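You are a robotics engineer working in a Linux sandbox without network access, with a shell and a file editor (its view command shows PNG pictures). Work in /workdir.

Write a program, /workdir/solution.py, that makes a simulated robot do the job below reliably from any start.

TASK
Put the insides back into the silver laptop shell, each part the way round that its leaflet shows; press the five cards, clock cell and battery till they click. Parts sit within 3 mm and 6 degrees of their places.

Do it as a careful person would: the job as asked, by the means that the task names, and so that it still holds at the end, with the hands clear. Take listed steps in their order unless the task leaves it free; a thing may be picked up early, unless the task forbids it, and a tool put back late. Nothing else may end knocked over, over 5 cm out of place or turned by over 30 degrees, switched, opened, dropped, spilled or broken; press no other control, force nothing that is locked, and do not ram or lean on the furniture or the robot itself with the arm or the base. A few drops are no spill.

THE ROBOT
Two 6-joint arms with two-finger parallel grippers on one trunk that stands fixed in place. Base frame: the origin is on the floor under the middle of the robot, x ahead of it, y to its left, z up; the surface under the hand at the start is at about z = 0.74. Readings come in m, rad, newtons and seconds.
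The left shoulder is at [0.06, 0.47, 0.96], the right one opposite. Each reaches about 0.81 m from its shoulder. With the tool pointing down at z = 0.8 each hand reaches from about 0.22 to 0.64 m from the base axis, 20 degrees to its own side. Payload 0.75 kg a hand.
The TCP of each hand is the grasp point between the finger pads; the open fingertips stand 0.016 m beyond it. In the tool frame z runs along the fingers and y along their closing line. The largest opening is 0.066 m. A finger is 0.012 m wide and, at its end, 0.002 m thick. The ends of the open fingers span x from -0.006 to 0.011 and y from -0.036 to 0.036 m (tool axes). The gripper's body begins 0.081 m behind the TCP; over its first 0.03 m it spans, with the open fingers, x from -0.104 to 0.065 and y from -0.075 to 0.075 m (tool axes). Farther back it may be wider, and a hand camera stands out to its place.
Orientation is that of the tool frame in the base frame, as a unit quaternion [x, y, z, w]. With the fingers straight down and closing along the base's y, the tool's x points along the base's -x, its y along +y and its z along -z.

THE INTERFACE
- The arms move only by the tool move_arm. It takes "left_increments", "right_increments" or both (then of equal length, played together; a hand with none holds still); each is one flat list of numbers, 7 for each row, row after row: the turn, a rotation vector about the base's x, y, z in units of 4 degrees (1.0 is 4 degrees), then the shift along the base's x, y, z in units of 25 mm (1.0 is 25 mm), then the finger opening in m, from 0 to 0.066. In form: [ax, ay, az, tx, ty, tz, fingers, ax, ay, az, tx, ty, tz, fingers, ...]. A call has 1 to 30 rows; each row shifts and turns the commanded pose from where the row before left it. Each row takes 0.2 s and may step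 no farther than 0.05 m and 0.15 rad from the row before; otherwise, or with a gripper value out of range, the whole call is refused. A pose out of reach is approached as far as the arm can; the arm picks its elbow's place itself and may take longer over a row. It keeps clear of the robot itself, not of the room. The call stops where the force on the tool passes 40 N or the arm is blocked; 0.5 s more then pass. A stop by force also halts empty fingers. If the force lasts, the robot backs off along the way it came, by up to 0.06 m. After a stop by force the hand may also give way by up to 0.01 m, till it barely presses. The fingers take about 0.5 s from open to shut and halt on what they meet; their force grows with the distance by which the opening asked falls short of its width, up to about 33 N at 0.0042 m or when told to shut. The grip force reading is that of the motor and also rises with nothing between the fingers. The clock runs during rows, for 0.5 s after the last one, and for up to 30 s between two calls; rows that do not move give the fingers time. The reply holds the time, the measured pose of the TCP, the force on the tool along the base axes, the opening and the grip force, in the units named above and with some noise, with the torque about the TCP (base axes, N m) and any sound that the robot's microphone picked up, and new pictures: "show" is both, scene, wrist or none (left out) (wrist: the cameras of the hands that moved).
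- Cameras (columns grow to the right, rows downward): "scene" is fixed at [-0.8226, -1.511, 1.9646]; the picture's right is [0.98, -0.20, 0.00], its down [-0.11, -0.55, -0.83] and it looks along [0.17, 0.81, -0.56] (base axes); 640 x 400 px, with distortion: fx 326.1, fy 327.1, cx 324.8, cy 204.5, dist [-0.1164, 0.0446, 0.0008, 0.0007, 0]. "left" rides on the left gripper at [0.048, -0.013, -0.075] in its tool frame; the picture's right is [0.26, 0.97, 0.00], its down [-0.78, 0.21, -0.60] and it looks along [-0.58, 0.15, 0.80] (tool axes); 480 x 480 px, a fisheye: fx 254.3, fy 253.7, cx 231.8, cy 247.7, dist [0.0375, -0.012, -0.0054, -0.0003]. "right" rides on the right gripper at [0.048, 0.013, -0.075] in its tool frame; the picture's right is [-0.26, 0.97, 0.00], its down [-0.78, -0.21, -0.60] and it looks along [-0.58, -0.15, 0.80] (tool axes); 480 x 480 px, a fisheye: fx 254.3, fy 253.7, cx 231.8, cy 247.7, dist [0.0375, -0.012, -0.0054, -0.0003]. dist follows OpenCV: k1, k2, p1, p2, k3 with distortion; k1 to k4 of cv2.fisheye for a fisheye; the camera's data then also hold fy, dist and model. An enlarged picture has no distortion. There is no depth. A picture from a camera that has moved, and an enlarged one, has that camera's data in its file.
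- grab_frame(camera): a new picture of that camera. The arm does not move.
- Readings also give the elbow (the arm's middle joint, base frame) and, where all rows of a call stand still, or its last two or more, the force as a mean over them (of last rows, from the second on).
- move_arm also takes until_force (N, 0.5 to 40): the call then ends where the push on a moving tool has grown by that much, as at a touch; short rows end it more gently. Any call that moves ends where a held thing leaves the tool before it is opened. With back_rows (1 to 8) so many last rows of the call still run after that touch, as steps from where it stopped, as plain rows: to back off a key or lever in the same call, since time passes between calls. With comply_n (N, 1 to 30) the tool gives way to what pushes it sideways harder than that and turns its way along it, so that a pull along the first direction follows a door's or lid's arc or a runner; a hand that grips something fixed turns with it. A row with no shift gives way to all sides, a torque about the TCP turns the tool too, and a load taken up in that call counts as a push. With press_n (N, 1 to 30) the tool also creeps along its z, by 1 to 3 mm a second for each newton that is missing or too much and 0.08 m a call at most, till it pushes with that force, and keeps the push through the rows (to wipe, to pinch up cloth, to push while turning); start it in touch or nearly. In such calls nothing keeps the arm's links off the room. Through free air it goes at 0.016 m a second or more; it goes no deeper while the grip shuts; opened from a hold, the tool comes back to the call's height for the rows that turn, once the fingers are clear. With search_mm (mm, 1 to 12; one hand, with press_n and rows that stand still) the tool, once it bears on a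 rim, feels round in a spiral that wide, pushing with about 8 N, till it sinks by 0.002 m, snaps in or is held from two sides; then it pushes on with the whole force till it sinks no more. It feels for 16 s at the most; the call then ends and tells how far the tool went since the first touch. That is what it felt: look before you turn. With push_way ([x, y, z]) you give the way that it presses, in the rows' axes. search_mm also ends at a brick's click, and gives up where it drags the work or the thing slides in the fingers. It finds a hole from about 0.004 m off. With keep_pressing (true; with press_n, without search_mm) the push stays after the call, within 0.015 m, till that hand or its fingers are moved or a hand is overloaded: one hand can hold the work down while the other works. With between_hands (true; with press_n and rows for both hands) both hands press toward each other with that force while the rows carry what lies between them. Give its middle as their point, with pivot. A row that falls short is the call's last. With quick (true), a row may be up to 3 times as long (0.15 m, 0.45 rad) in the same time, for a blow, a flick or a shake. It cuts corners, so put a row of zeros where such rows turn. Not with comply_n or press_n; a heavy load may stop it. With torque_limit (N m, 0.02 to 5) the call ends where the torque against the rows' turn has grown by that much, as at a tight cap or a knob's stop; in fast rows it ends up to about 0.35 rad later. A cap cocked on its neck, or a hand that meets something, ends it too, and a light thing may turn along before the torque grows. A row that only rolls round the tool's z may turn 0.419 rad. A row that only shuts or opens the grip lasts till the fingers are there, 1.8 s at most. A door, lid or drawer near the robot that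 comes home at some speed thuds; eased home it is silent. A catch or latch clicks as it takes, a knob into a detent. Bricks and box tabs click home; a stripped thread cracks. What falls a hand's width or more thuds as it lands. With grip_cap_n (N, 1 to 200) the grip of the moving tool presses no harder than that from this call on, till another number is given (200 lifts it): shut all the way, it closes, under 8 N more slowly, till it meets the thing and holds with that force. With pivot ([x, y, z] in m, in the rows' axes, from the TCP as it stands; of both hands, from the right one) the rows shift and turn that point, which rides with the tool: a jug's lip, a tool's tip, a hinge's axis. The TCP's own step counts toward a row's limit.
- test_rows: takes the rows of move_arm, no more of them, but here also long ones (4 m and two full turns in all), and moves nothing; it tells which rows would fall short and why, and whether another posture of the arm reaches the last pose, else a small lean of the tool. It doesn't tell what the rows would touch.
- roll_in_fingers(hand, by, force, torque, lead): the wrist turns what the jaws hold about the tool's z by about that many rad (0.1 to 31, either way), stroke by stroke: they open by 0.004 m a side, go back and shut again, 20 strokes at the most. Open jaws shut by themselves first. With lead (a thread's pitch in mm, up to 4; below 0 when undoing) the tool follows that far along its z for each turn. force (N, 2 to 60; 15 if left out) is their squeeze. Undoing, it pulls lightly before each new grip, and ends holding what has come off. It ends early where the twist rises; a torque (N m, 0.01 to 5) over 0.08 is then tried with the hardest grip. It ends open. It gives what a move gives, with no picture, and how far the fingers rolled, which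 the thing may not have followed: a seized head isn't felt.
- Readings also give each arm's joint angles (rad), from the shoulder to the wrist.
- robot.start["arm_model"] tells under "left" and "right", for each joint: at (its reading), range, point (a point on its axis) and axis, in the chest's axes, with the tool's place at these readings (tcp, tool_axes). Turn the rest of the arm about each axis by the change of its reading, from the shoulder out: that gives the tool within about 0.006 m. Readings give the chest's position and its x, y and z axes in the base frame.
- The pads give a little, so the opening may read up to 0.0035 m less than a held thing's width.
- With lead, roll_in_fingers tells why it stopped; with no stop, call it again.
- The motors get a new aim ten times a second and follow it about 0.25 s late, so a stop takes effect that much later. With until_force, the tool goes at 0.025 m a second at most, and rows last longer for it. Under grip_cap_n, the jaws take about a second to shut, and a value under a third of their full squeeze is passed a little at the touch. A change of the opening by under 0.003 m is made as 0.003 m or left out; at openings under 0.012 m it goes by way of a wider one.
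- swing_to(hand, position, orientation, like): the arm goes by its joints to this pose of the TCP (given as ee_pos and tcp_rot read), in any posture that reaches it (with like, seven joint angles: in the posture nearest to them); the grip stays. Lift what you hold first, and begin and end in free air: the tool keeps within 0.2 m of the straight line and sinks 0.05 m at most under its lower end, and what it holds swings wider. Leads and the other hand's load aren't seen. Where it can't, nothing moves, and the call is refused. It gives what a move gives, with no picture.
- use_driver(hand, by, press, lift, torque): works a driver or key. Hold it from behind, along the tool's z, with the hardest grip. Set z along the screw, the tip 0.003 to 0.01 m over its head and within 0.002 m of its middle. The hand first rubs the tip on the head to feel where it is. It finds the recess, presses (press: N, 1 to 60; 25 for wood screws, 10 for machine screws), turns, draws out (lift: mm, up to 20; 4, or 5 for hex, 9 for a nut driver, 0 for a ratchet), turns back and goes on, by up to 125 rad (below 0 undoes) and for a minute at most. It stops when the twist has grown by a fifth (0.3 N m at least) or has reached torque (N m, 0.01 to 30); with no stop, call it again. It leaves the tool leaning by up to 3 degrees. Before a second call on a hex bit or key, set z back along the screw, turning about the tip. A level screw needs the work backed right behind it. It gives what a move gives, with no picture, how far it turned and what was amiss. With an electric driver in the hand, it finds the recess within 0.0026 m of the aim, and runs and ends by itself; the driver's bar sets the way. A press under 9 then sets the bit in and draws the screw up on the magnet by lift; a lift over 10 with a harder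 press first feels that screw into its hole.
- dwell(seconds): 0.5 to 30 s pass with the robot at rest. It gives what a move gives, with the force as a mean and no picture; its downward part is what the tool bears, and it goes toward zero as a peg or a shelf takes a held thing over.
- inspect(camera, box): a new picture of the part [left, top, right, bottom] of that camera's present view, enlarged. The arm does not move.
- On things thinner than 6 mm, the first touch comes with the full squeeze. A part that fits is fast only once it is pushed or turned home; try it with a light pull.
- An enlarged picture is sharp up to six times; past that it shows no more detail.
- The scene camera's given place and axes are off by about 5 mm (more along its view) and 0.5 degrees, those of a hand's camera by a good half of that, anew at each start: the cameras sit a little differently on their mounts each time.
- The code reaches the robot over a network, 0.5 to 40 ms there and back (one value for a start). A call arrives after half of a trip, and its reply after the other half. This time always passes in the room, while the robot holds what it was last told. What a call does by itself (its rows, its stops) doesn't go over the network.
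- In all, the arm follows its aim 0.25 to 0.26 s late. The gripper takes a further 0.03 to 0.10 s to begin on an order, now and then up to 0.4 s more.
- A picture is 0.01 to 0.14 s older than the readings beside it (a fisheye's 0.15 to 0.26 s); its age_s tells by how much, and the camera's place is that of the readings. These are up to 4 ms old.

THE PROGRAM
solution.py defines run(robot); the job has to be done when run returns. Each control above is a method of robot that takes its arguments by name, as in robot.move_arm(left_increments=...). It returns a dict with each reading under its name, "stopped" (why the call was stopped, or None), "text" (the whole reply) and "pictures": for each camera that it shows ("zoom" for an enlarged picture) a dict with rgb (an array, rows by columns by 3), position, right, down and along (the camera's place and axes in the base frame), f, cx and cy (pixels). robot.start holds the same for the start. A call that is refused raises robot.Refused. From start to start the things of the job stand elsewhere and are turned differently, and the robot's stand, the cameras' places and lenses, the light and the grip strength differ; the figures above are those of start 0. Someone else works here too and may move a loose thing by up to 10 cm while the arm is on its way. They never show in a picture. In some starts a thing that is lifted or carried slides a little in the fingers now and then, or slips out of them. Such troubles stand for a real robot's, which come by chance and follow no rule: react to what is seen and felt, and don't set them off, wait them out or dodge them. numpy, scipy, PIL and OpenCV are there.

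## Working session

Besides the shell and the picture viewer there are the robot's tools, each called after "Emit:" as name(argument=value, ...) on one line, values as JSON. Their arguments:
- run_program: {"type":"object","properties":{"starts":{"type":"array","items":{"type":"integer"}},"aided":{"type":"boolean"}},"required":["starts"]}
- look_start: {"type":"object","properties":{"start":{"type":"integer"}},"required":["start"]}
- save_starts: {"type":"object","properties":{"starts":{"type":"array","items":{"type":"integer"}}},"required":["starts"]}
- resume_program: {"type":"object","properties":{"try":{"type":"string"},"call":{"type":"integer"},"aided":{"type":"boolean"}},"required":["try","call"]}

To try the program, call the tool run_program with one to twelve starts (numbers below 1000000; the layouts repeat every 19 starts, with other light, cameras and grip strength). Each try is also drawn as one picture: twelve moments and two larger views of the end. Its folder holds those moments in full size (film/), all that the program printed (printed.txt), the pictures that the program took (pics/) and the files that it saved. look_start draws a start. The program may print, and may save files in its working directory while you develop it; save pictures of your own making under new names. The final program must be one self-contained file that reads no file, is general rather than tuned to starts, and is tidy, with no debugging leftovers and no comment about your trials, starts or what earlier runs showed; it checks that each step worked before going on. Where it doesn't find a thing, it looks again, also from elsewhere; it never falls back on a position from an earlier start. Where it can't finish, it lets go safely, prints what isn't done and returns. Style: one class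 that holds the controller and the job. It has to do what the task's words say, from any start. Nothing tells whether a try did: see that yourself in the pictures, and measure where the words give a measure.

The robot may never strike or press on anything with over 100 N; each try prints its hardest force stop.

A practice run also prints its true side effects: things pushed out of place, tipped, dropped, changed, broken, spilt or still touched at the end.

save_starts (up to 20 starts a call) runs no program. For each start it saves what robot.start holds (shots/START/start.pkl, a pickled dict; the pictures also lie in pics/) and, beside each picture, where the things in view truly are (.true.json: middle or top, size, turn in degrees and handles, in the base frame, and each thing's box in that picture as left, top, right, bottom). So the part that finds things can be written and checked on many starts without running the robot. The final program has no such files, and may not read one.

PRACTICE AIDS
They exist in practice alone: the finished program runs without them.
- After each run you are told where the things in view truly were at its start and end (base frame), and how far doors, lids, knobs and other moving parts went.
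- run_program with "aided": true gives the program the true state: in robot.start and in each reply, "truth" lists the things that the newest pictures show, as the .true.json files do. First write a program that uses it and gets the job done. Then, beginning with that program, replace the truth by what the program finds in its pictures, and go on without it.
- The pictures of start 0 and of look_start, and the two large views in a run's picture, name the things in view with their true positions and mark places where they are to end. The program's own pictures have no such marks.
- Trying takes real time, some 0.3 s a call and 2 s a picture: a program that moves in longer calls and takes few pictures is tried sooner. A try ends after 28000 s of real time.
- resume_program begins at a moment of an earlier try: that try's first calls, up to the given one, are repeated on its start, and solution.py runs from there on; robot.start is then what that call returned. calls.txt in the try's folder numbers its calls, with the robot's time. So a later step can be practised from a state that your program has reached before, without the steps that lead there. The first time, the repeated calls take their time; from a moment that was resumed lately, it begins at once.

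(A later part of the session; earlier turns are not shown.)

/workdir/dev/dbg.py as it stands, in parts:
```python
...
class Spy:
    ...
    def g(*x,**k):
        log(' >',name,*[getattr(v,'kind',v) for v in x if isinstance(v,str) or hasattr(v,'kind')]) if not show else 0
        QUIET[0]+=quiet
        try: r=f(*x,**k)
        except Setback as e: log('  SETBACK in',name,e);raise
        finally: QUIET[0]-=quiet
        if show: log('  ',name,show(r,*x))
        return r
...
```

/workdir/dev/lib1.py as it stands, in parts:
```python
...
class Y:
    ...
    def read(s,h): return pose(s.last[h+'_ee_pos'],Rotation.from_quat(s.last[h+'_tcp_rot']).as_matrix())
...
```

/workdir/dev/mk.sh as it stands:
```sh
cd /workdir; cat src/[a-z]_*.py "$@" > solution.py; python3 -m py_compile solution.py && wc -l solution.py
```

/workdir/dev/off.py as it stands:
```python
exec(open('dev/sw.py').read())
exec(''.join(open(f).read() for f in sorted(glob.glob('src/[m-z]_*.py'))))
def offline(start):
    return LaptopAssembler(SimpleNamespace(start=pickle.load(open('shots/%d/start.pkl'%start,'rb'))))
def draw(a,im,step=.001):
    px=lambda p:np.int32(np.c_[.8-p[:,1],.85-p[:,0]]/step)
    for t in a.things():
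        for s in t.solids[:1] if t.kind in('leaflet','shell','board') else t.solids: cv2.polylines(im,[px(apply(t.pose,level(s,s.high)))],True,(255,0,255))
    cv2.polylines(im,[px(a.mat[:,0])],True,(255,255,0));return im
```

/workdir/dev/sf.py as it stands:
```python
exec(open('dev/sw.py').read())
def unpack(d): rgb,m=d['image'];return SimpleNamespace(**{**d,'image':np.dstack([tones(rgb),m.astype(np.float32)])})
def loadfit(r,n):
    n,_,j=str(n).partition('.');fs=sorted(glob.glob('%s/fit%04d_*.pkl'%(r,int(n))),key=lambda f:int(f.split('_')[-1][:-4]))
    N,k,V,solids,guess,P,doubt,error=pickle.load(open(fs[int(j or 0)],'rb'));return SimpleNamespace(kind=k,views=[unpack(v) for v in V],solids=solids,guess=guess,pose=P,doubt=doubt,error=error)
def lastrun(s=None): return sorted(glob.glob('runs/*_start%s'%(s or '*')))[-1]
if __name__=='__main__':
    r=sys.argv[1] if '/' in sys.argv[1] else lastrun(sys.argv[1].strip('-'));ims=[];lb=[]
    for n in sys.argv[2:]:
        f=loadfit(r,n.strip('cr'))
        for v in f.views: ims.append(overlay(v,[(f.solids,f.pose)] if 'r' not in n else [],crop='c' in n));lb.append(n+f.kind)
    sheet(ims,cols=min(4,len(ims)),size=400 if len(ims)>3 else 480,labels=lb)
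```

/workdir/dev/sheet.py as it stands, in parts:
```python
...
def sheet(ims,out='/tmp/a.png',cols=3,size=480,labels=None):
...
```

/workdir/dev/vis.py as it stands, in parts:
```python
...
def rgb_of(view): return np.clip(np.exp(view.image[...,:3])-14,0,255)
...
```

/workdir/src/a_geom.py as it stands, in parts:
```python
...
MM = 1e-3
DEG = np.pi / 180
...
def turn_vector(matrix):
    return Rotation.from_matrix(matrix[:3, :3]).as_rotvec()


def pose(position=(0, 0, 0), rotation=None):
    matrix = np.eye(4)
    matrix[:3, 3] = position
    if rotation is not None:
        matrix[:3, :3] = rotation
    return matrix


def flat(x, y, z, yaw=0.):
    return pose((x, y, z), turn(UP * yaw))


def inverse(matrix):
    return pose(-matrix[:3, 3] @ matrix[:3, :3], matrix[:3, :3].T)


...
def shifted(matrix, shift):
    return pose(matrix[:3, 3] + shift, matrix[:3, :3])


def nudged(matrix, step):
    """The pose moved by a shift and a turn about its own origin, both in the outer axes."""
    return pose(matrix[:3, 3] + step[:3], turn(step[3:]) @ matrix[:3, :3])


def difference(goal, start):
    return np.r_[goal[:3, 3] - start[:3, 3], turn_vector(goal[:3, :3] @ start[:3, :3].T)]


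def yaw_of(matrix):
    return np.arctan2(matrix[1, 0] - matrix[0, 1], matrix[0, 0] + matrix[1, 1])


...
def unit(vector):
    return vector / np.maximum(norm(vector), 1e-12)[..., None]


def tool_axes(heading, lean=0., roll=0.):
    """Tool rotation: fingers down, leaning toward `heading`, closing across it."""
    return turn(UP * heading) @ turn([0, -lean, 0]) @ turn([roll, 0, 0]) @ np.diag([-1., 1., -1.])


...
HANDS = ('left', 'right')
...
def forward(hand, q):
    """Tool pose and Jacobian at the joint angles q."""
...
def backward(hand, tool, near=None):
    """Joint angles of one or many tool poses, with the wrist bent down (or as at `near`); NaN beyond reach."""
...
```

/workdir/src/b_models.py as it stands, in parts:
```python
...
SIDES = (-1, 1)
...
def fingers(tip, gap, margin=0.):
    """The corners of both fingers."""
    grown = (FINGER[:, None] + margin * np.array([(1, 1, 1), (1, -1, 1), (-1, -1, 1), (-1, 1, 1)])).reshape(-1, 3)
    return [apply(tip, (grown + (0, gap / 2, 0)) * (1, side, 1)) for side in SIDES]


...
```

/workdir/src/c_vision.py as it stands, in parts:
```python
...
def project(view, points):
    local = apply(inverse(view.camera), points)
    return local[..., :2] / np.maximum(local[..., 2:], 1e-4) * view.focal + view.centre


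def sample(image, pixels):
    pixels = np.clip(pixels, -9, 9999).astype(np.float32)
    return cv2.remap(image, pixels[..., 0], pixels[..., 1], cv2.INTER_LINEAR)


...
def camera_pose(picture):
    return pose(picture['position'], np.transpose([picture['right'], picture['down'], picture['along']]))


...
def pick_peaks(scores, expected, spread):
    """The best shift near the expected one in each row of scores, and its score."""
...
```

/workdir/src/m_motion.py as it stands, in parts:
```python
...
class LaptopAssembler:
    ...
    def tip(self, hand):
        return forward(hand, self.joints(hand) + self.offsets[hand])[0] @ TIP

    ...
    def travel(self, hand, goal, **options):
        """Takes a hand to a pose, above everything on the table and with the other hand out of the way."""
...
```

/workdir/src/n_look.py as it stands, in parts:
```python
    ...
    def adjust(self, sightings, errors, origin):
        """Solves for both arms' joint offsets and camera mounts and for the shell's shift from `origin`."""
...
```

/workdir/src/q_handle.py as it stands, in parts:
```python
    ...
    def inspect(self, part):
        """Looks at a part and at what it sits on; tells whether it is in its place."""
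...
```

View /workdir/dev/leaf.png

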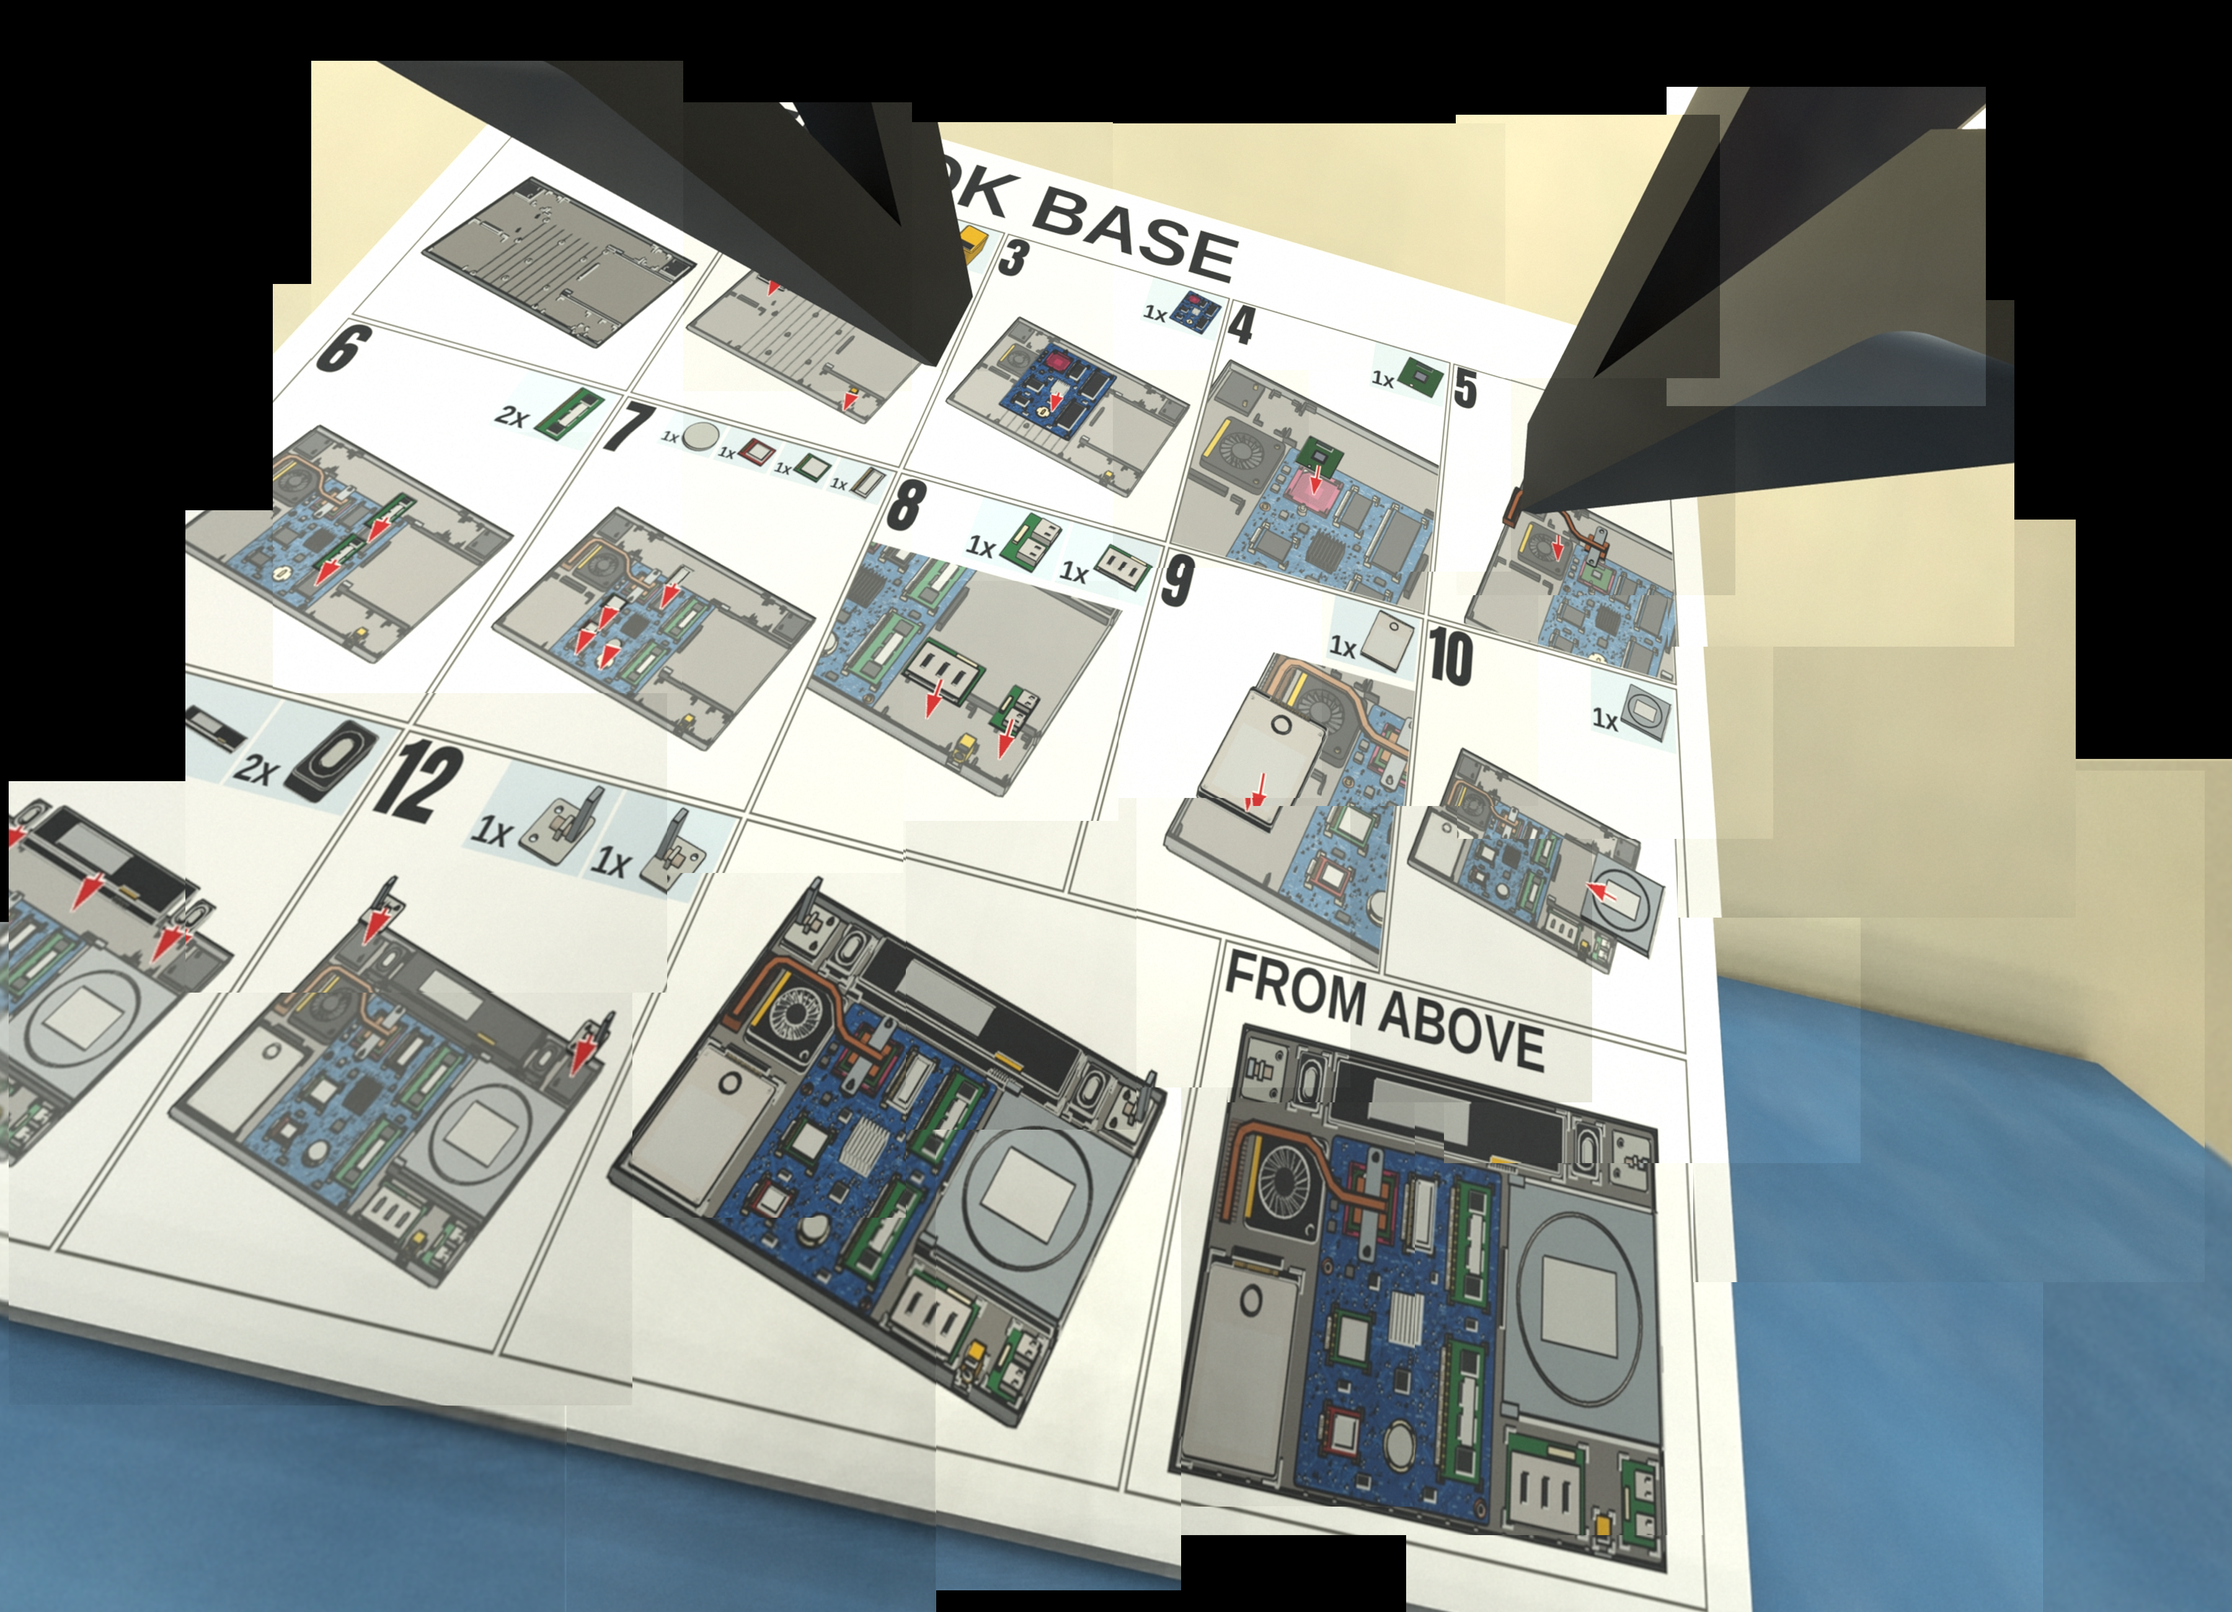

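```bash
cd /workdir; cat > dev/fg2.py <<'E'
exec(open('dev/sf.py').read().split("if __name__")[0])
TIP=pose((0,0,.016));ims=[]
for s in (9,10,11,12):
    S,F,mount,lens,off,sp=pickle.load(open('runs/034_start%d/F.pkl'%s,'rb'))
    for d,gap in F:
        v=unpack(d);v.image[...,3]=1;v.camera=mount[v.hand]@v.given;im=(255*(rgb_of(v)/255)**.5).astype(np.uint8)
        for b in fingers(np.eye(4),gap): cv2.polylines(im,[cv2.convexHull(np.clip(project(v,b),-2e4,2e4).astype(np.int32))],True,(255,0,0))
        ims.append(im);print(s,v.hand,gap,v.focal)
sheet(ims[:4]+ims[6:8]+ims[10:12],cols=4,size=480)
E
python3 dev/fg2.py
```

```text
9 left 0.0659 435.9
9 right 0.0659 449.8
9 left 0.0659 434.5
9 right 0.0659 433.7
10 left 0.066 446.0
10 right 0.066 433.7
10 left 0.066 457.1
10 right 0.066 436.4
11 left 0.0661 437.4
11 right 0.0661 446.0
11 left 0.0661 406.9
11 right 0.0661 471.7
12 left 0.0661 444.3
12 right 0.0661 439.6
12 left 0.0661 438.8
12 right 0.0661 426.2
```

View /tmp/a.png

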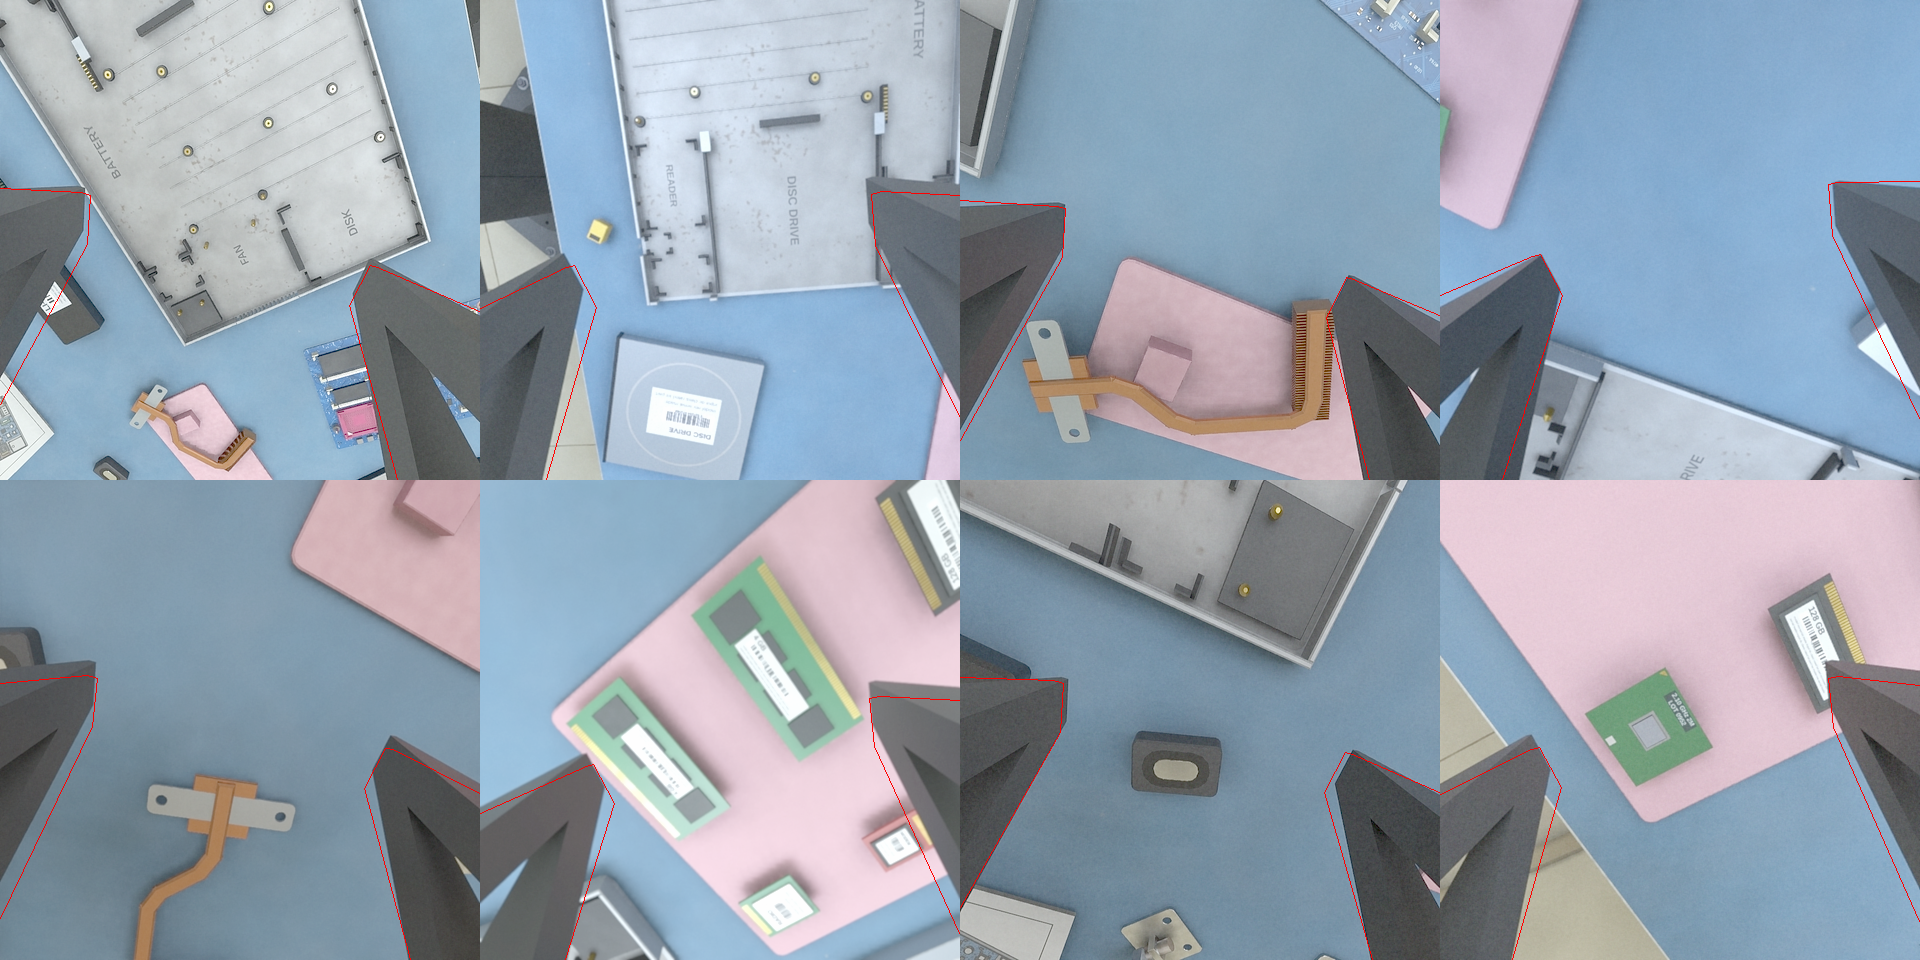

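```bash
cd /workdir; cat > /tmp/q.py <<'E'
exec(open('dev/sf.py').read().split("if __name__")[0])
for s in (9,11):
    S,F,mount,lens,off,sp=pickle.load(open('runs/034_start%d/F.pkl'%s,'rb'))
    for d,gap in F: print(s,d['hand'],(d['given'][:3,3]-lens[d['hand']][:3,3])*1e3,d['focal'],d['centre'])
    for d,f in S: print('   ',d['hand'],(d['given'][:3,3]-lens[d['hand']][:3,3])*1e3)
E
python3 /tmp/q.py; head -12 runs/034_start9/calls.txt | cut -c1-250; ls runs/034_start9/pics | head; cat runs/034_start9/pics/$(ls runs/034_start9/pics | grep json | head -1)
```

```text
9 left [ 0.7  -1.62 -0.2 ] 435.9 [239.3 328.5]
9 right [-0.37 -2.37  0.48] 449.8 [245.4 312.9]
9 left [ 0.18 -0.33 -0.25] 434.5 [258.8 344.6]
9 right [-3.11 -0.61 -0.29] 433.7 [257.3 312.1]
    left [ 0.64 -1.56 -0.31]
    left [ 0.22  1.15 -0.17]
    left [ 0.61  1.1  -0.16]
    left [0.38 0.59 0.64]
    left [-0.   -0.56  0.26]
    left [ 1.79 -1.99 -0.08]
    left [ 2.37  1.27 -0.29]
    left [ 3.4  -0.58  0.31]
    left [0.58 0.98 0.56]
    left [ 0.4  -0.11  1.1 ]
    right [-0.5  -2.38  0.54]
    right [-1.64  0.52  0.25]
    right [-1.14  0.82 -0.05]
    right [-0.69  0.26  0.  ]
    right [-2.31  0.59  0.21]
    right [-2.75 -2.52 -0.36]
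    right [ 0.2  -0.54 -0.74]
    right [-0.69 -2.8   0.15]
    right [-1.72  0.44  0.11]
    right [-1.97  0.62  0.54]
11 left [-0.93 -1.43 -0.52] 437.4 [249.  324.7]
11 right [-1.08 -1.09 -0.03] 446.0 [236.9 315.9]
11 left [-0.32  0.07 -0.02] 406.9 [253.5 321.9]
11 right [ 0.33 -0.24  0.48] 471.7 [251.7 306.7]
    left [-0.82 -1.14 -0.51]
    left [0.8  0.   0.02]
    left [1.23 0.01 0.04]
    left [ 0.7   0.1  -0.38]
    left [-0.18 -0.    0.43]
    left [-0.49 -2.35 -0.48]
    left [ 1.73 -1.03 -0.71]
    left [ 1.1  -2.3   0.14]
    left [ 1.12  0.14 -0.17]
    left [-0.   -0.24  0.51]
    right [-1.33 -1.12  0.09]
    right [-0.23  1.51  0.06]
    right [-0.28  1.11  0.38]
    right [-0.13  1.27 -0.79]
    right [-0.67  1.85 -0.02]
    right [-2.59  0.16  0.46]
    right [-0.02 -0.36 -0.41]
    right [-1.55 -1.08  0.02]
    right [-0.94  1.88 -0.07]
1 3.0 s move_arm
2 5.4 s move_arm
3 5.4 s inspect
4 6.3 s inspect
5 10.3 s move_arm
6 10.3 s inspect
7 13.3 s move_arm
8 13.3 s inspect
9 17.0 s move_arm
10 17.0 s inspect
11 20.9 s move_arm
12 20.9 s inspect
000_left.json
000_left.png
000_right.json
000_right.png
000_scene.json
000_scene.png
004_zoom.json
004_zoom.png
005_zoom.json
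005_zoom.png
{"position": [0.2906, 0.0948, 1.0654], "right": [-0.2534, 0.9671, 0.0228], "down": [0.7847, 0.1917, 0.5895], "along": [0.5657, 0.1672, -0.8074], "f": 254.3, "cx": 231.8, "cy": 247.7, "fy": 253.7, "dist": [0.0375, -0.012, -0.0054, -0.0003], "model": "fisheye", "age_s": 0.24}
```

```bash
cd /workdir; cat > dev/t17.py <<'E'
def run(robot):
    np.set_printoptions(precision=2,suppress=True,linewidth=200)
    a=LaptopAssembler(robot);h='right'
    for k,(p,hd,ln) in enumerate((((.45,-.1,.85),0,0),((.3,-.4,.85),1,.3),((.5,-.5,.85),-1,-.2),((.45,-.1,.85),0,0))):
        a.travel(h,pose(p,tool_axes(hd,ln)),wait=1,show='wrist');T=a.tip(h)
        def rel(pic): return difference(inverse(T)@camera_pose(pic),a.lens[h])*1e3
        print(k,a.reading['clock'],'wrist',rel(a.reading['pictures'][h]))
        r=robot.inspect(camera=h,box=[132,148,332,348]);print('  zoom',rel(r['pictures']['zoom']),list(r) if k==0 else '')
        r=robot.grab_frame(camera=h);print('  grab',rel(r['pictures'][h]))
        a.reading=robot.dwell(seconds=1);print('  dwell',difference(inverse(T)@a.tip(h),np.eye(4))*1e3);T=a.tip(h)
        r=robot.grab_frame(camera=h);print('  grab',rel(r['pictures'][h]))
        r=robot.inspect(camera=h,box=[132,248,332,448]);print('  zoom',rel(r['pictures']['zoom']))
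E
bash dev/mk.sh dev/t17.py
```

```text
1225 solution.py
```

Emit:
run_program(starts=[9], aided=true)

```text
start 9: the program ran to its end; ended at 23 s after 25 calls; force stops 0; side effects: none; picture: runs/035_start9/film.png
truly, at the start (base frame, m): silver laptop shell middle [0.421, 0.04, 0.749], turned -89.0 degrees; blue main board middle [0.354, 0.369, 0.748], turned -95.0 degrees; black blower middle [0.329, 0.545, 0.745], turned -86.0 degrees; disk caddy middle [0.444, 0.527, 0.745], turned 101.0 degrees; slim disc drive middle [0.316, -0.251, 0.747], turned 165.0 degrees; card reader middle [0.396, -0.404, 0.744], turned -58.0 degrees; small port board middle [0.292, -0.381, 0.744], turned -64.0 degrees; yellow charging jack middle [0.268, -0.084, 0.747], turned -32.0 degrees; small speaker middle [0.712, 0.35, 0.746], turned 12.0 degrees; left lid hinge middle [0.695, 0.496, 0.766], turned 149.0 degrees; small speaker middle [0.605, -0.086, 0.746], turned -115.0 degrees; right lid hinge middle [0.694, 0.422, 0.766], turned 77.0 degrees; copper heat pipe middle [0.586, 0.324, 0.751], turned -59.0 degrees; dual core chip middle [0.657, -0.421, 0.755], turned -6.0 degrees; long battery block middle [0.628, 0.073, 0.749], turned -88.0 degrees; memory card middle [0.677, -0.226, 0.754], turned -96.0 degrees
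truly, at the end (base frame, m): silver laptop shell middle [0.421, 0.04, 0.749], turned -89.0 degrees; blue main board middle [0.354, 0.369, 0.748], turned -95.0 degrees; black blower middle [0.329, 0.545, 0.745], turned -86.0 degrees; disk caddy middle [0.444, 0.527, 0.745], turned 101.0 degrees; slim disc drive middle [0.316, -0.251, 0.747], turned 165.0 degrees; card reader middle [0.396, -0.404, 0.744], turned -58.0 degrees; small port board middle [0.292, -0.381, 0.744], turned -64.0 degrees; yellow charging jack middle [0.268, -0.084, 0.747], turned -32.0 degrees; small speaker middle [0.712, 0.35, 0.746], turned 12.0 degrees; left lid hinge middle [0.695, 0.496, 0.766], turned 149.0 degrees; small speaker middle [0.605, -0.086, 0.746], turned -115.0 degrees; right lid hinge middle [0.694, 0.422, 0.766], turned 77.0 degrees; copper heat pipe middle [0.586, 0.324, 0.751], turned -59.0 degrees; dual core chip middle [0.657, -0.421, 0.755], turned -6.0 degrees; long battery block middle [0.628, 0.073, 0.749], turned -88.0 degrees; memory card middle [0.677, -0.226, 0.754], turned -96.0 degrees
0 5.1 wrist [-0.01 -0.15  0.11  1.11 -0.19 -1.43]
  zoom [-0.01 -0.15  0.11  1.11 -0.26 -1.43] ['stopped', 'text', '2.17 times; it has an f, cx and cy of its own', 'truth', 'pictures']
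  grab [-0.01 -0.15  0.11  1.11 -0.26 -1.43]
  dwell [-0.2  0.1 -0.1 -0.  -0.   0. ]
  grab [-0.01 -0.15  0.11  0.63 -0.8  -1.48]
  zoom [-0.01 -0.15  0.11  0.63 -0.83 -1.47]
1 10.8 wrist [-1.88  0.91  0.24  1.59 -0.59 -0.37]
  zoom [-1.88  0.91  0.24  1.59 -0.59 -0.37] 
  grab [-1.88  0.91  0.24  1.62 -0.64 -0.43]
  dwell [ 0.13  0.17  0.06  0.    0.   -0.  ]
  grab [-1.8   0.86  0.21  1.43 -0.49 -0.18]
  zoom [-1.8   0.86  0.21  1.35 -0.44 -0.13]
2 16.5 wrist [ 0.15 -1.36  0.54 -0.28  0.16 -1.57]
  zoom [ 0.15 -1.36  0.54 -0.23  0.17 -1.56] 
  grab [ 0.07 -1.42  0.52 -0.2   0.19 -1.53]
  dwell [-0.25  0.06 -0.15 -0.   -0.   -0.  ]
  grab [ 0.15 -1.36  0.54 -0.53 -0.   -1.17]
  zoom [ 0.15 -1.36  0.54 -0.53 -0.   -1.16]
3 21.2 wrist [ 0.13  0.05  0.02  0.44 -2.02 -0.81]
  zoom [ 0.13  0.05  0.02  0.4  -2.02 -0.85] 
  grab [ 0.13  0.05  0.02  0.38 -2.03 -0.94]
  dwell [-0.23  0.13 -0.1  -2.   -2.   -0.01]
  grab [-0.02  0.2   0.05  1.71 -0.84 -1.01]
  zoom [-0.02  0.2   0.05  1.71 -0.84 -1.01]
```

```bash
cd /workdir; cat > dev/cal4.py <<'E'
exec(open('dev/off.py').read().split("def draw")[0]);exec(open('dev/sf.py').read().split("if __name__")[0].split('\n',1)[1])
for s in (9,10,11,12):
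    S,F,mount,lens,off,sp=pickle.load(open('runs/034_start%d/F.pkl'%s,'rb'))
    for mode in ('given','tool','camjoints'):
        a=offline(0);a.lens=lens;SS=[]
        for d,f in S:
            v=SimpleNamespace(**d);v.given=v.given.copy()
            if mode!='given':
                if mode=='camjoints':
                    T=forward(v.hand,v.joints)[0];v.joints=backward(v.hand,shifted(T,T[:3,:3]@(v.given[:3,3]-lens[v.hand][:3,3])),v.joints)
                v.given[:3,3]=lens[v.hand][:3,3]
            SS.append((v,f))
        e=a.adjust(SS,np.zeros(30),flat(*sp[:2,3],.74,yaw_of(sp)));R=[]
        for v,f in SS:
            cam=inverse(f.pose)@v.camera;pred=inverse(a.shell.pose)@forward(v.hand,v.joints+a.offsets[v.hand])[0]@TIP@a.mount[v.hand]@v.given
            focus=pose(cam[:3,3]-cam[:3,2]*cam[2,3]/cam[2,2]);R.append(difference(pred@inverse(cam)@focus,focus))
        print(s,mode,'rms',np.sqrt(np.mean(np.square(R),0))*1e3,'mount',[difference(a.mount[h]@lens[h],lens[h])*1e3 for h in HANDS])
E
python3 dev/cal4.py
```

```text
9 given rms [0.43 0.43 0.74 4.14 2.54 1.82] mount [array([-0.69,  3.53, -2.15, -1.75, -1.85,  0.48]), array([-1.4 ,  1.78,  2.69,  2.15, -5.28, -1.25])]
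9 tool rms [0.4  0.44 0.73 4.15 2.44 1.86] mount [array([ 0.92,  3.27, -2.25, -1.91, -1.59,  0.42]), array([-2.98,  0.53,  2.76,  1.94, -5.08, -1.08])]
9 camjoints rms [0.43 0.44 0.73 4.13 2.57 1.82] mount [array([-0.69,  3.65, -2.21, -1.72, -2.  ,  0.47]), array([-1.45,  1.86,  2.71,  2.18, -5.3 , -1.26])]
10 given rms [0.4  0.19 0.41 2.26 2.01 1.58] mount [array([ 1.74,  0.18, -0.44,  5.95,  1.45, -0.01]), array([-1.04,  3.05, -1.08,  1.69, -0.28, -0.76])]
10 tool rms [0.38 0.21 0.4  2.13 1.99 1.5 ] mount [array([ 0.35,  0.69, -0.31,  5.63,  1.6 , -0.04]), array([ 0.57,  3.37, -1.22,  1.93, -0.07, -0.72])]
10 camjoints rms [0.41 0.19 0.42 2.25 1.99 1.61] mount [array([ 1.74,  0.18, -0.43,  5.91,  1.54, -0.  ]), array([-1.04,  3.04, -1.09,  1.71, -0.17, -0.76])]
11 given rms [0.67 0.46 0.69 3.47 3.   1.58] mount [array([-2.61,  1.63,  5.14, -0.24,  1.96, -0.09]), array([ 2.73,  3.39, -2.92, -0.97,  4.17, -0.87])]
11 tool rms [0.6  0.46 0.67 3.24 3.01 1.62] mount [array([-1.95,  0.33,  5.03, -0.08,  2.07,  0.15]), array([ 1.6 ,  3.69, -2.77, -1.69,  3.99, -0.99])]
11 camjoints rms [0.64 0.46 0.69 3.45 2.98 1.56] mount [array([-2.63,  1.63,  5.13, -0.23,  2.02, -0.09]), array([ 2.76,  3.37, -2.85, -0.91,  4.1 , -0.87])]
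12 given rms [0.45 0.36 0.92 3.89 2.13 1.24] mount [array([-1.42,  1.43, -0.69, -0.8 ,  3.36, -0.05]), array([-0.62, -1.88,  1.43,  6.83, -3.45,  0.81])]
12 tool rms [0.41 0.34 0.85 4.26 2.2  1.18] mount [array([-1.68,  2.23, -0.37, -0.89,  3.63, -0.18]), array([-0.18, -2.36,  1.08,  8.29, -3.1 ,  0.96])]
12 camjoints rms [0.46 0.37 0.92 3.91 2.11 1.25] mount [array([-1.46,  1.42, -0.69, -0.8 ,  3.42, -0.05]), array([-0.61, -1.86,  1.41,  6.8 , -3.38,  0.81])]
```

```bash
cd /workdir; cat > /tmp/q.py <<'E'
exec(open('dev/off.py').read().split("def draw")[0]);exec(open('dev/sf.py').read().split("if __name__")[0].split('\n',1)[1])
for s in (9,10,11,12):
    S,F,mount,lens,off,sp=pickle.load(open('runs/034_start%d/F.pkl'%s,'rb'))
    for h in HANDS:
        A=[];b=[]
        for d,f in S+F:
            if d['hand']==h:
                T=forward(h,d['joints'])[0]@TIP;A.append(np.c_[T[:3,:3],np.eye(3)]);b.append(T[:3,:3]@d['given'][:3,3])
        A=np.vstack(A);b=np.concatenate(b);x=np.linalg.lstsq(A,b)[0];print(s,h,x*1e3,'res',np.std(A@x-b)*1e3,'lens',lens[h][:3,3]*1e3,turn_vector(lens[h])/DEG)
E
python3 /tmp/q.py
```

```text
9 left [ 48.22 -12.8  -90.57   1.72   0.07   0.05] res 0.1254901800079262 lens [ 46.52 -12.6  -90.62] [-31.13 -23.98  72.47]
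9 right [ 48.17  12.72 -90.71  -1.49   1.    -0.05] res 0.1453881086882328 lens [ 49.66  13.9  -90.7 ] [-25.64 -33.29 100.91]
10 left [ 48.13 -12.85 -90.74  -1.05  -0.76  -0.13] res 0.11664901279832135 lens [ 49.47 -13.44 -90.87] [-31.22 -24.02  72.28]
10 right [ 48.22  12.79 -90.5    1.49  -0.17   0.11] res 0.12210350960679256 lens [ 46.54  12.54 -90.38] [-25.8  -33.34 100.81]
11 left [ 48.26 -12.81 -90.61   0.73   1.25   0.02] res 0.16859309695289784 lens [ 47.6  -11.49 -90.53] [-31.14 -23.89  72.39]
11 right [ 48.27  12.7  -90.51  -1.42  -0.44   0.06] res 0.13690780311763864 lens [ 49.4   12.35 -90.75] [-25.64 -33.34 100.76]
12 left [ 48.3  -12.89 -90.51  -0.08  -0.93   0.15] res 0.15254573291404988 lens [ 48.42 -13.74 -90.83] [-31.1  -24.    72.42]
12 right [ 48.25  12.75 -90.49   0.95   0.85   0.16] res 0.16140504261449465 lens [ 47.58  13.38 -90.43] [-25.76 -33.49 100.74]
```

```bash
cd /workdir; cat > dev/fg3.py <<'E'
exec(open('dev/off.py').read().split("def draw")[0]);exec(open('dev/sf.py').read().split("if __name__")[0].split('\n',1)[1])
LENS={'left':np.array([.048,-.013,-.091]),'right':np.array([.048,.013,-.091])}
G0=np.array([12.45,6.84,-7.75,0,2,0,6.])
def chain(g): return MM*np.array([(g[0],g[1],-20),(g[6],g[4],0),(g[6],0,0),(-g[6],0,0),(g[2],g[3],-20)])+(0,g[5]*MM,0)
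def pts(g,gap):
    c=chain(g)+(0,gap/2,0);P=[];N=[]
    for side in SIDES:
        for k,n in((0,12),(1,1),(2,8),(3,12)):
            a,b=c[k]*(1,side,1),c[k+1]*(1,side,1);t=(np.arange(n)+1)/(n+1);P.append(a+t[:,None]*(b-a));N.append(np.tile((b-a)*side,(n,1)))
    return np.vstack(P),np.vstack(N)
def measure(v,cam,g,gap,reach):
    v.camera=cam;P,N=pts(g,gap);u=project(v,P);n=unit(project(v,P+N*.01)-u)@[[0,1],[-1,0]];s=np.arange(-reach,reach+.1,.5)
    im=cv2.GaussianBlur(np.exp(v.image[...,:3]).mean(2)**1.0,(0,0),.8);pr=sample(im,u[:,None]+s[:,None]*n[:,None]);d=np.diff(pr,axis=1)/np.sqrt(pr[:,1:]+pr[:,:-1])
    sh,pk=pick_peaks(d[:,:-1],np.zeros(len(d)),reach*2);return u+n*((sh-.5)*.5)[:,None],n,pk
D=[]
for s in (9,10,11,12):
    S,F,mount,lens,off,sp=pickle.load(open('runs/034_start%d/F.pkl'%s,'rb'));a=offline(0);a.lens={h:pose(LENS[h],lens[h][:3,:3]) for h in HANDS};SS=[]
    for d,f in S: v=SimpleNamespace(**d);v.given=pose(LENS[v.hand],v.given[:3,:3]);SS.append((v,f))
    a.adjust(SS,np.zeros(30),flat(*sp[:2,3],.74,yaw_of(sp)))
    for d,gap in F:
        v=unpack(d);v.given=pose(LENS[v.hand],v.given[:3,:3]);D.append((s,v,.066,a.mount[v.hand]@v.given))
X=np.zeros(7+6*len(D))
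for reach in(22,10,5,4):
    M=[measure(v,nudged(cam,X[7+6*i:13+6*i]*MM),G0+X[:7],gap,reach) for i,(s,v,gap,cam) in enumerate(D)]
    def res(X):
        o=[X[:7]/[3,3,3,3,.5,1,.3],X[7:]/np.tile([2,2,2,5,5,5],len(D))]
        for i,(s,v,gap,cam) in enumerate(D):
            v.camera=nudged(cam,X[7+6*i:13+6*i]*MM);o.append(((project(v,pts(G0+X[:7],gap)[0])-M[i][0])*M[i][1]).sum(1)*np.minimum(M[i][2],.3)/.3/.7)
        return np.concatenate(o)
    r=least_squares(res,X,loss='cauchy',f_scale=max(1,reach/5));X=r.x;print(reach,G0+X[:7],np.median(np.abs(r.fun[len(X):])))
ims=[]
for i,(s,v,gap,cam) in enumerate(D):
    c=v.camera=nudged(cam,X[7+6*i:13+6*i]*MM);print(s,v.hand,'cal',(cam[:3,3]-LENS[v.hand])*1e3,'fing',(c[:3,3]-LENS[v.hand])*1e3,'rot',X[10+6*i:13+6*i],'tip shift',(cam@inverse(c))[:3,3]*1e3)
    if i in(0,1,6,7):
        v.image[...,3]=1;im=(255*(rgb_of(v)/255)**.5).astype(np.uint8);u=project(v,pts(G0+X[:7],gap)[0])
        for half in(u[:33],u[33:]):
            o=np.clip(half[16]-(70,50),0,340).astype(int);t=cv2.resize(im[o[1]:o[1]+140,o[0]:o[0]+140],None,fx=3,fy=3,interpolation=cv2.INTER_CUBIC)
            for p in half: cv2.circle(t,tuple(np.int32((p-o+.5)*3)),1,(255,0,0),-1)
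            ims.append(t)
sheet(ims,cols=4,size=420)
E
python3 dev/fg3.py
```

```text
22 [  9.69   9.62 -11.18   1.45   1.52   0.58   5.28] 0.35455306100094075/workdir/dev/fg3.py:13: RuntimeWarning: invalid value encountered in divide
  im=cv2.GaussianBlur(np.exp(v.image[...,:3]).mean(2)**1.0,(0,0),.8);pr=sample(im,u[:,None]+s[:,None]*n[:,None]);d=np.diff(pr,axis=1)/np.sqrt(pr[:,1:]+pr[:,:-1])
Traceback (most recent call last):
  File "/workdir/dev/fg3.py", line 30, in <module>
    r=least_squares(res,X,loss='cauchy',f_scale=max(1,reach/5));X=r.x;print(reach,G0+X[:7],np.median(np.abs(r.fun[len(X):])))
ValueError: Residuals are not finite in the initial point.
```

View /tmp/a.png

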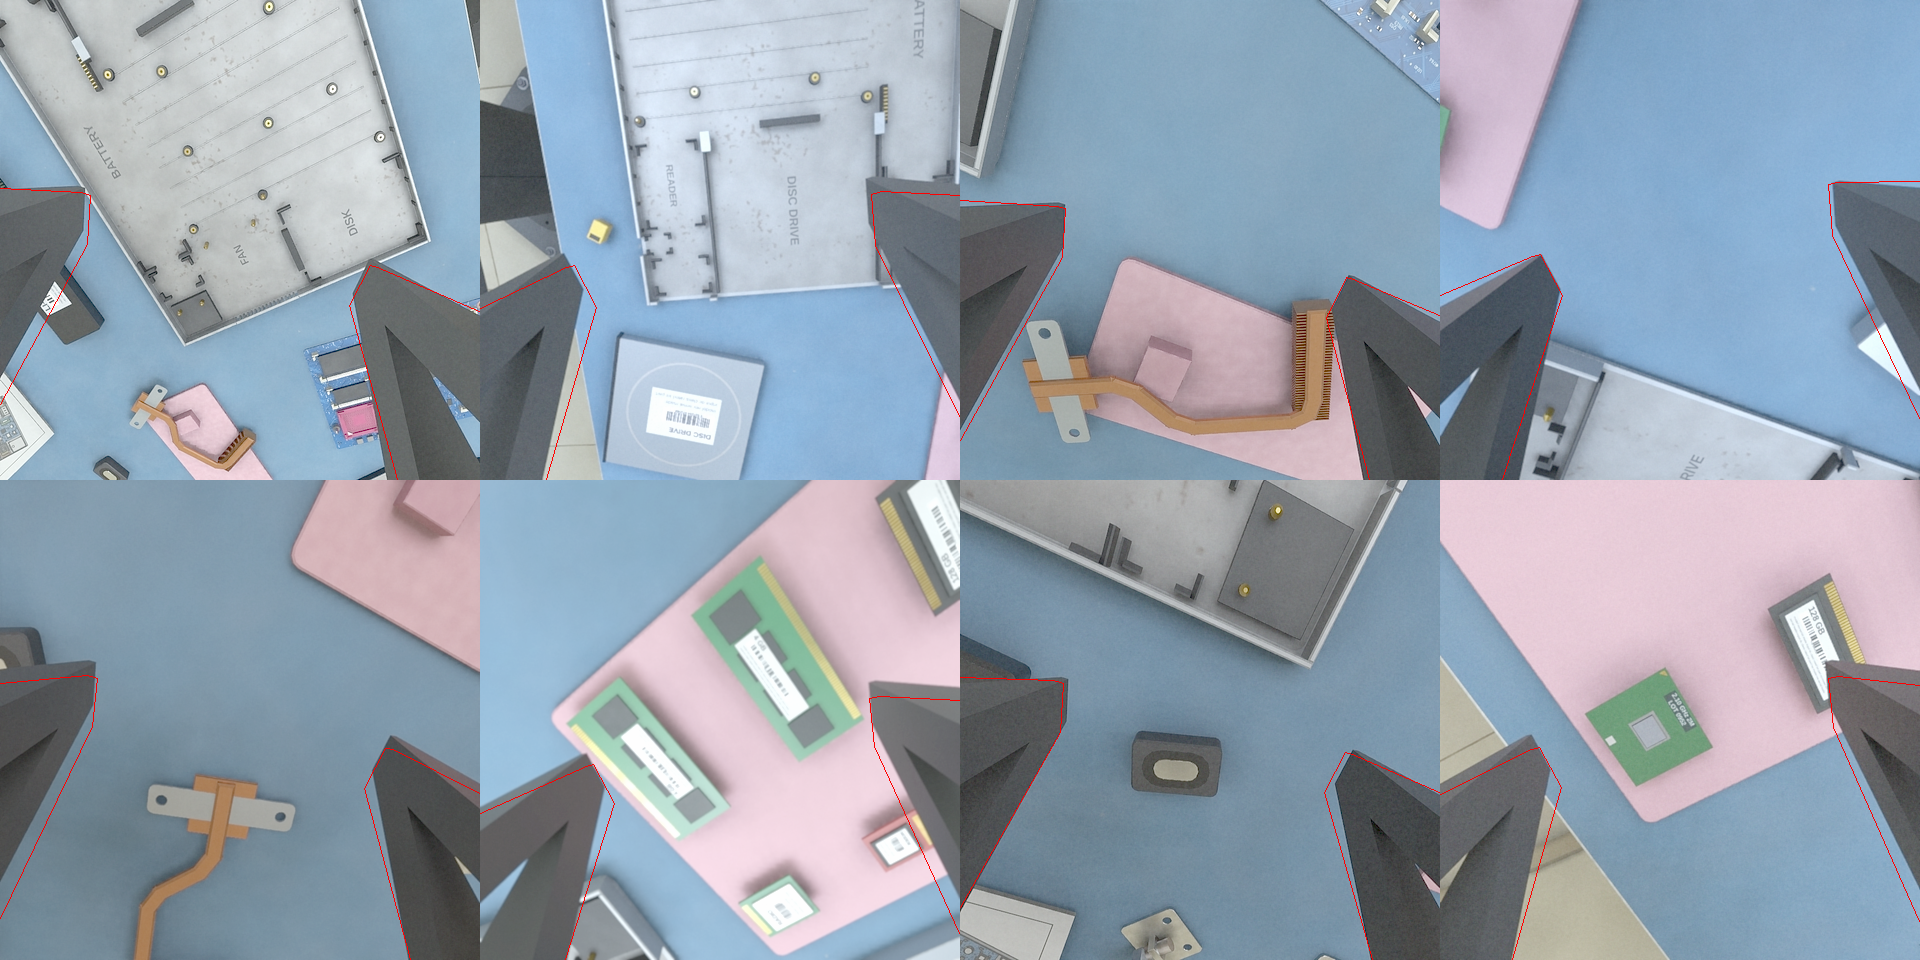

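```bash
cd /workdir; sed -i 's|np.sqrt(pr\[:,1:\]+pr\[:,:-1\])|np.sqrt(pr[:,1:]+pr[:,:-1]+1)*(pr.min(1,keepdims=True)>5)|; s/for reach in(22,10,5,4)/for reach in(18,10,6,4,4)/' dev/fg3.py; python3 dev/fg3.py
```

```text
18 [  9.67   9.64 -11.22   1.49   1.52   0.56   5.25] 0.30665658816894337
10 [  9.2   10.14 -11.6    1.67   1.65   0.45   5.07] 0.20559485956349866
6 [  9.04  10.46 -11.72   1.72   1.67   0.32   5.03] 0.198668529218001
4 [  9.08  10.28 -11.7    1.71   1.66   0.27   5.03] 0.18542592352167156
4 [  9.03  10.45 -11.74   1.73   1.67   0.27   5.03] 0.17526231009328525
9 left cal [-0.55  3.67 -1.88] fing [-3.82  3.57 -2.65] rot [0.2  1.13 4.06] tip shift [3.21 0.3  0.72]
9 right cal [-1.33  1.42  3.05] fing [-4.18  1.44  2.41] rot [-0.52 -1.23  0.88] tip shift [ 2.95 -0.02  0.68]
9 left cal [-0.55  3.67 -1.88] fing [-3.76  3.51 -2.52] rot [-0.07  0.16 -0.53] tip shift [3.18 0.12 0.64]
9 right cal [-1.33  1.42  3.05] fing [-4.04  1.33  2.5 ] rot [-3.04 -0.09  0.91] tip shift [ 2.7  -0.13  0.51]
10 left cal [ 1.8   0.25 -0.19] fing [-1.19  0.34 -0.76] rot [-0.24  0.45  1.28] tip shift [ 2.97 -0.05  0.55]
10 right cal [-0.88  2.92 -0.61] fing [-3.69  2.54 -1.07] rot [-1.77 -1.71  2.76] tip shift [2.93 0.34 0.51]
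10 left cal [ 1.8   0.25 -0.19] fing [-1.19  0.09 -0.75] rot [-0.24  1.6  -0.48] tip shift [2.84 0.1  0.5 ]
10 right cal [-0.88  2.92 -0.61] fing [-3.86  2.62 -1.06] rot [-2.02 -1.54  2.98] tip shift [3.07 0.24 0.48]
11 left cal [-2.35  1.82  5.49] fing [-5.26  1.8   5.42] rot [ 0.84 -3.2  -0.39] tip shift [3.18 0.07 0.2 ]
11 right cal [ 2.98  3.05 -2.53] fing [ 0.11  3.27 -3.06] rot [-1.76 -2.22  3.01] tip shift [ 3.02 -0.26  0.62]
11 left cal [-2.35  1.82  5.49] fing [-5.41  1.98  5.31] rot [-0.05 -0.88 -1.58] tip shift [ 3.12 -0.25  0.22]
11 right cal [ 2.98  3.05 -2.53] fing [ 0.12  2.96 -3.12] rot [-2.19 -1.04  2.44] tip shift [2.92 0.02 0.59]
12 left cal [-1.26  1.5  -0.2 ] fing [-4.29  1.36 -0.69] rot [ 0.09  0.76 -0.69] tip shift [2.96 0.12 0.46]
12 right cal [-0.6  -1.99  1.64] fing [-3.11 -1.73  1.23] rot [-1.45 -1.82 10.44] tip shift [2.56 0.09 0.49]
12 left cal [-1.26  1.5  -0.2 ] fing [-4.12  1.38 -0.62] rot [-1.99 -0.45  1.34] tip shift [ 2.92 -0.01  0.46]
12 right cal [-0.6  -1.99  1.64] fing [-3.03 -2.02  1.22] rot [-2.17 -3.08  7.34] tip shift [2.62 0.17 0.55]
```

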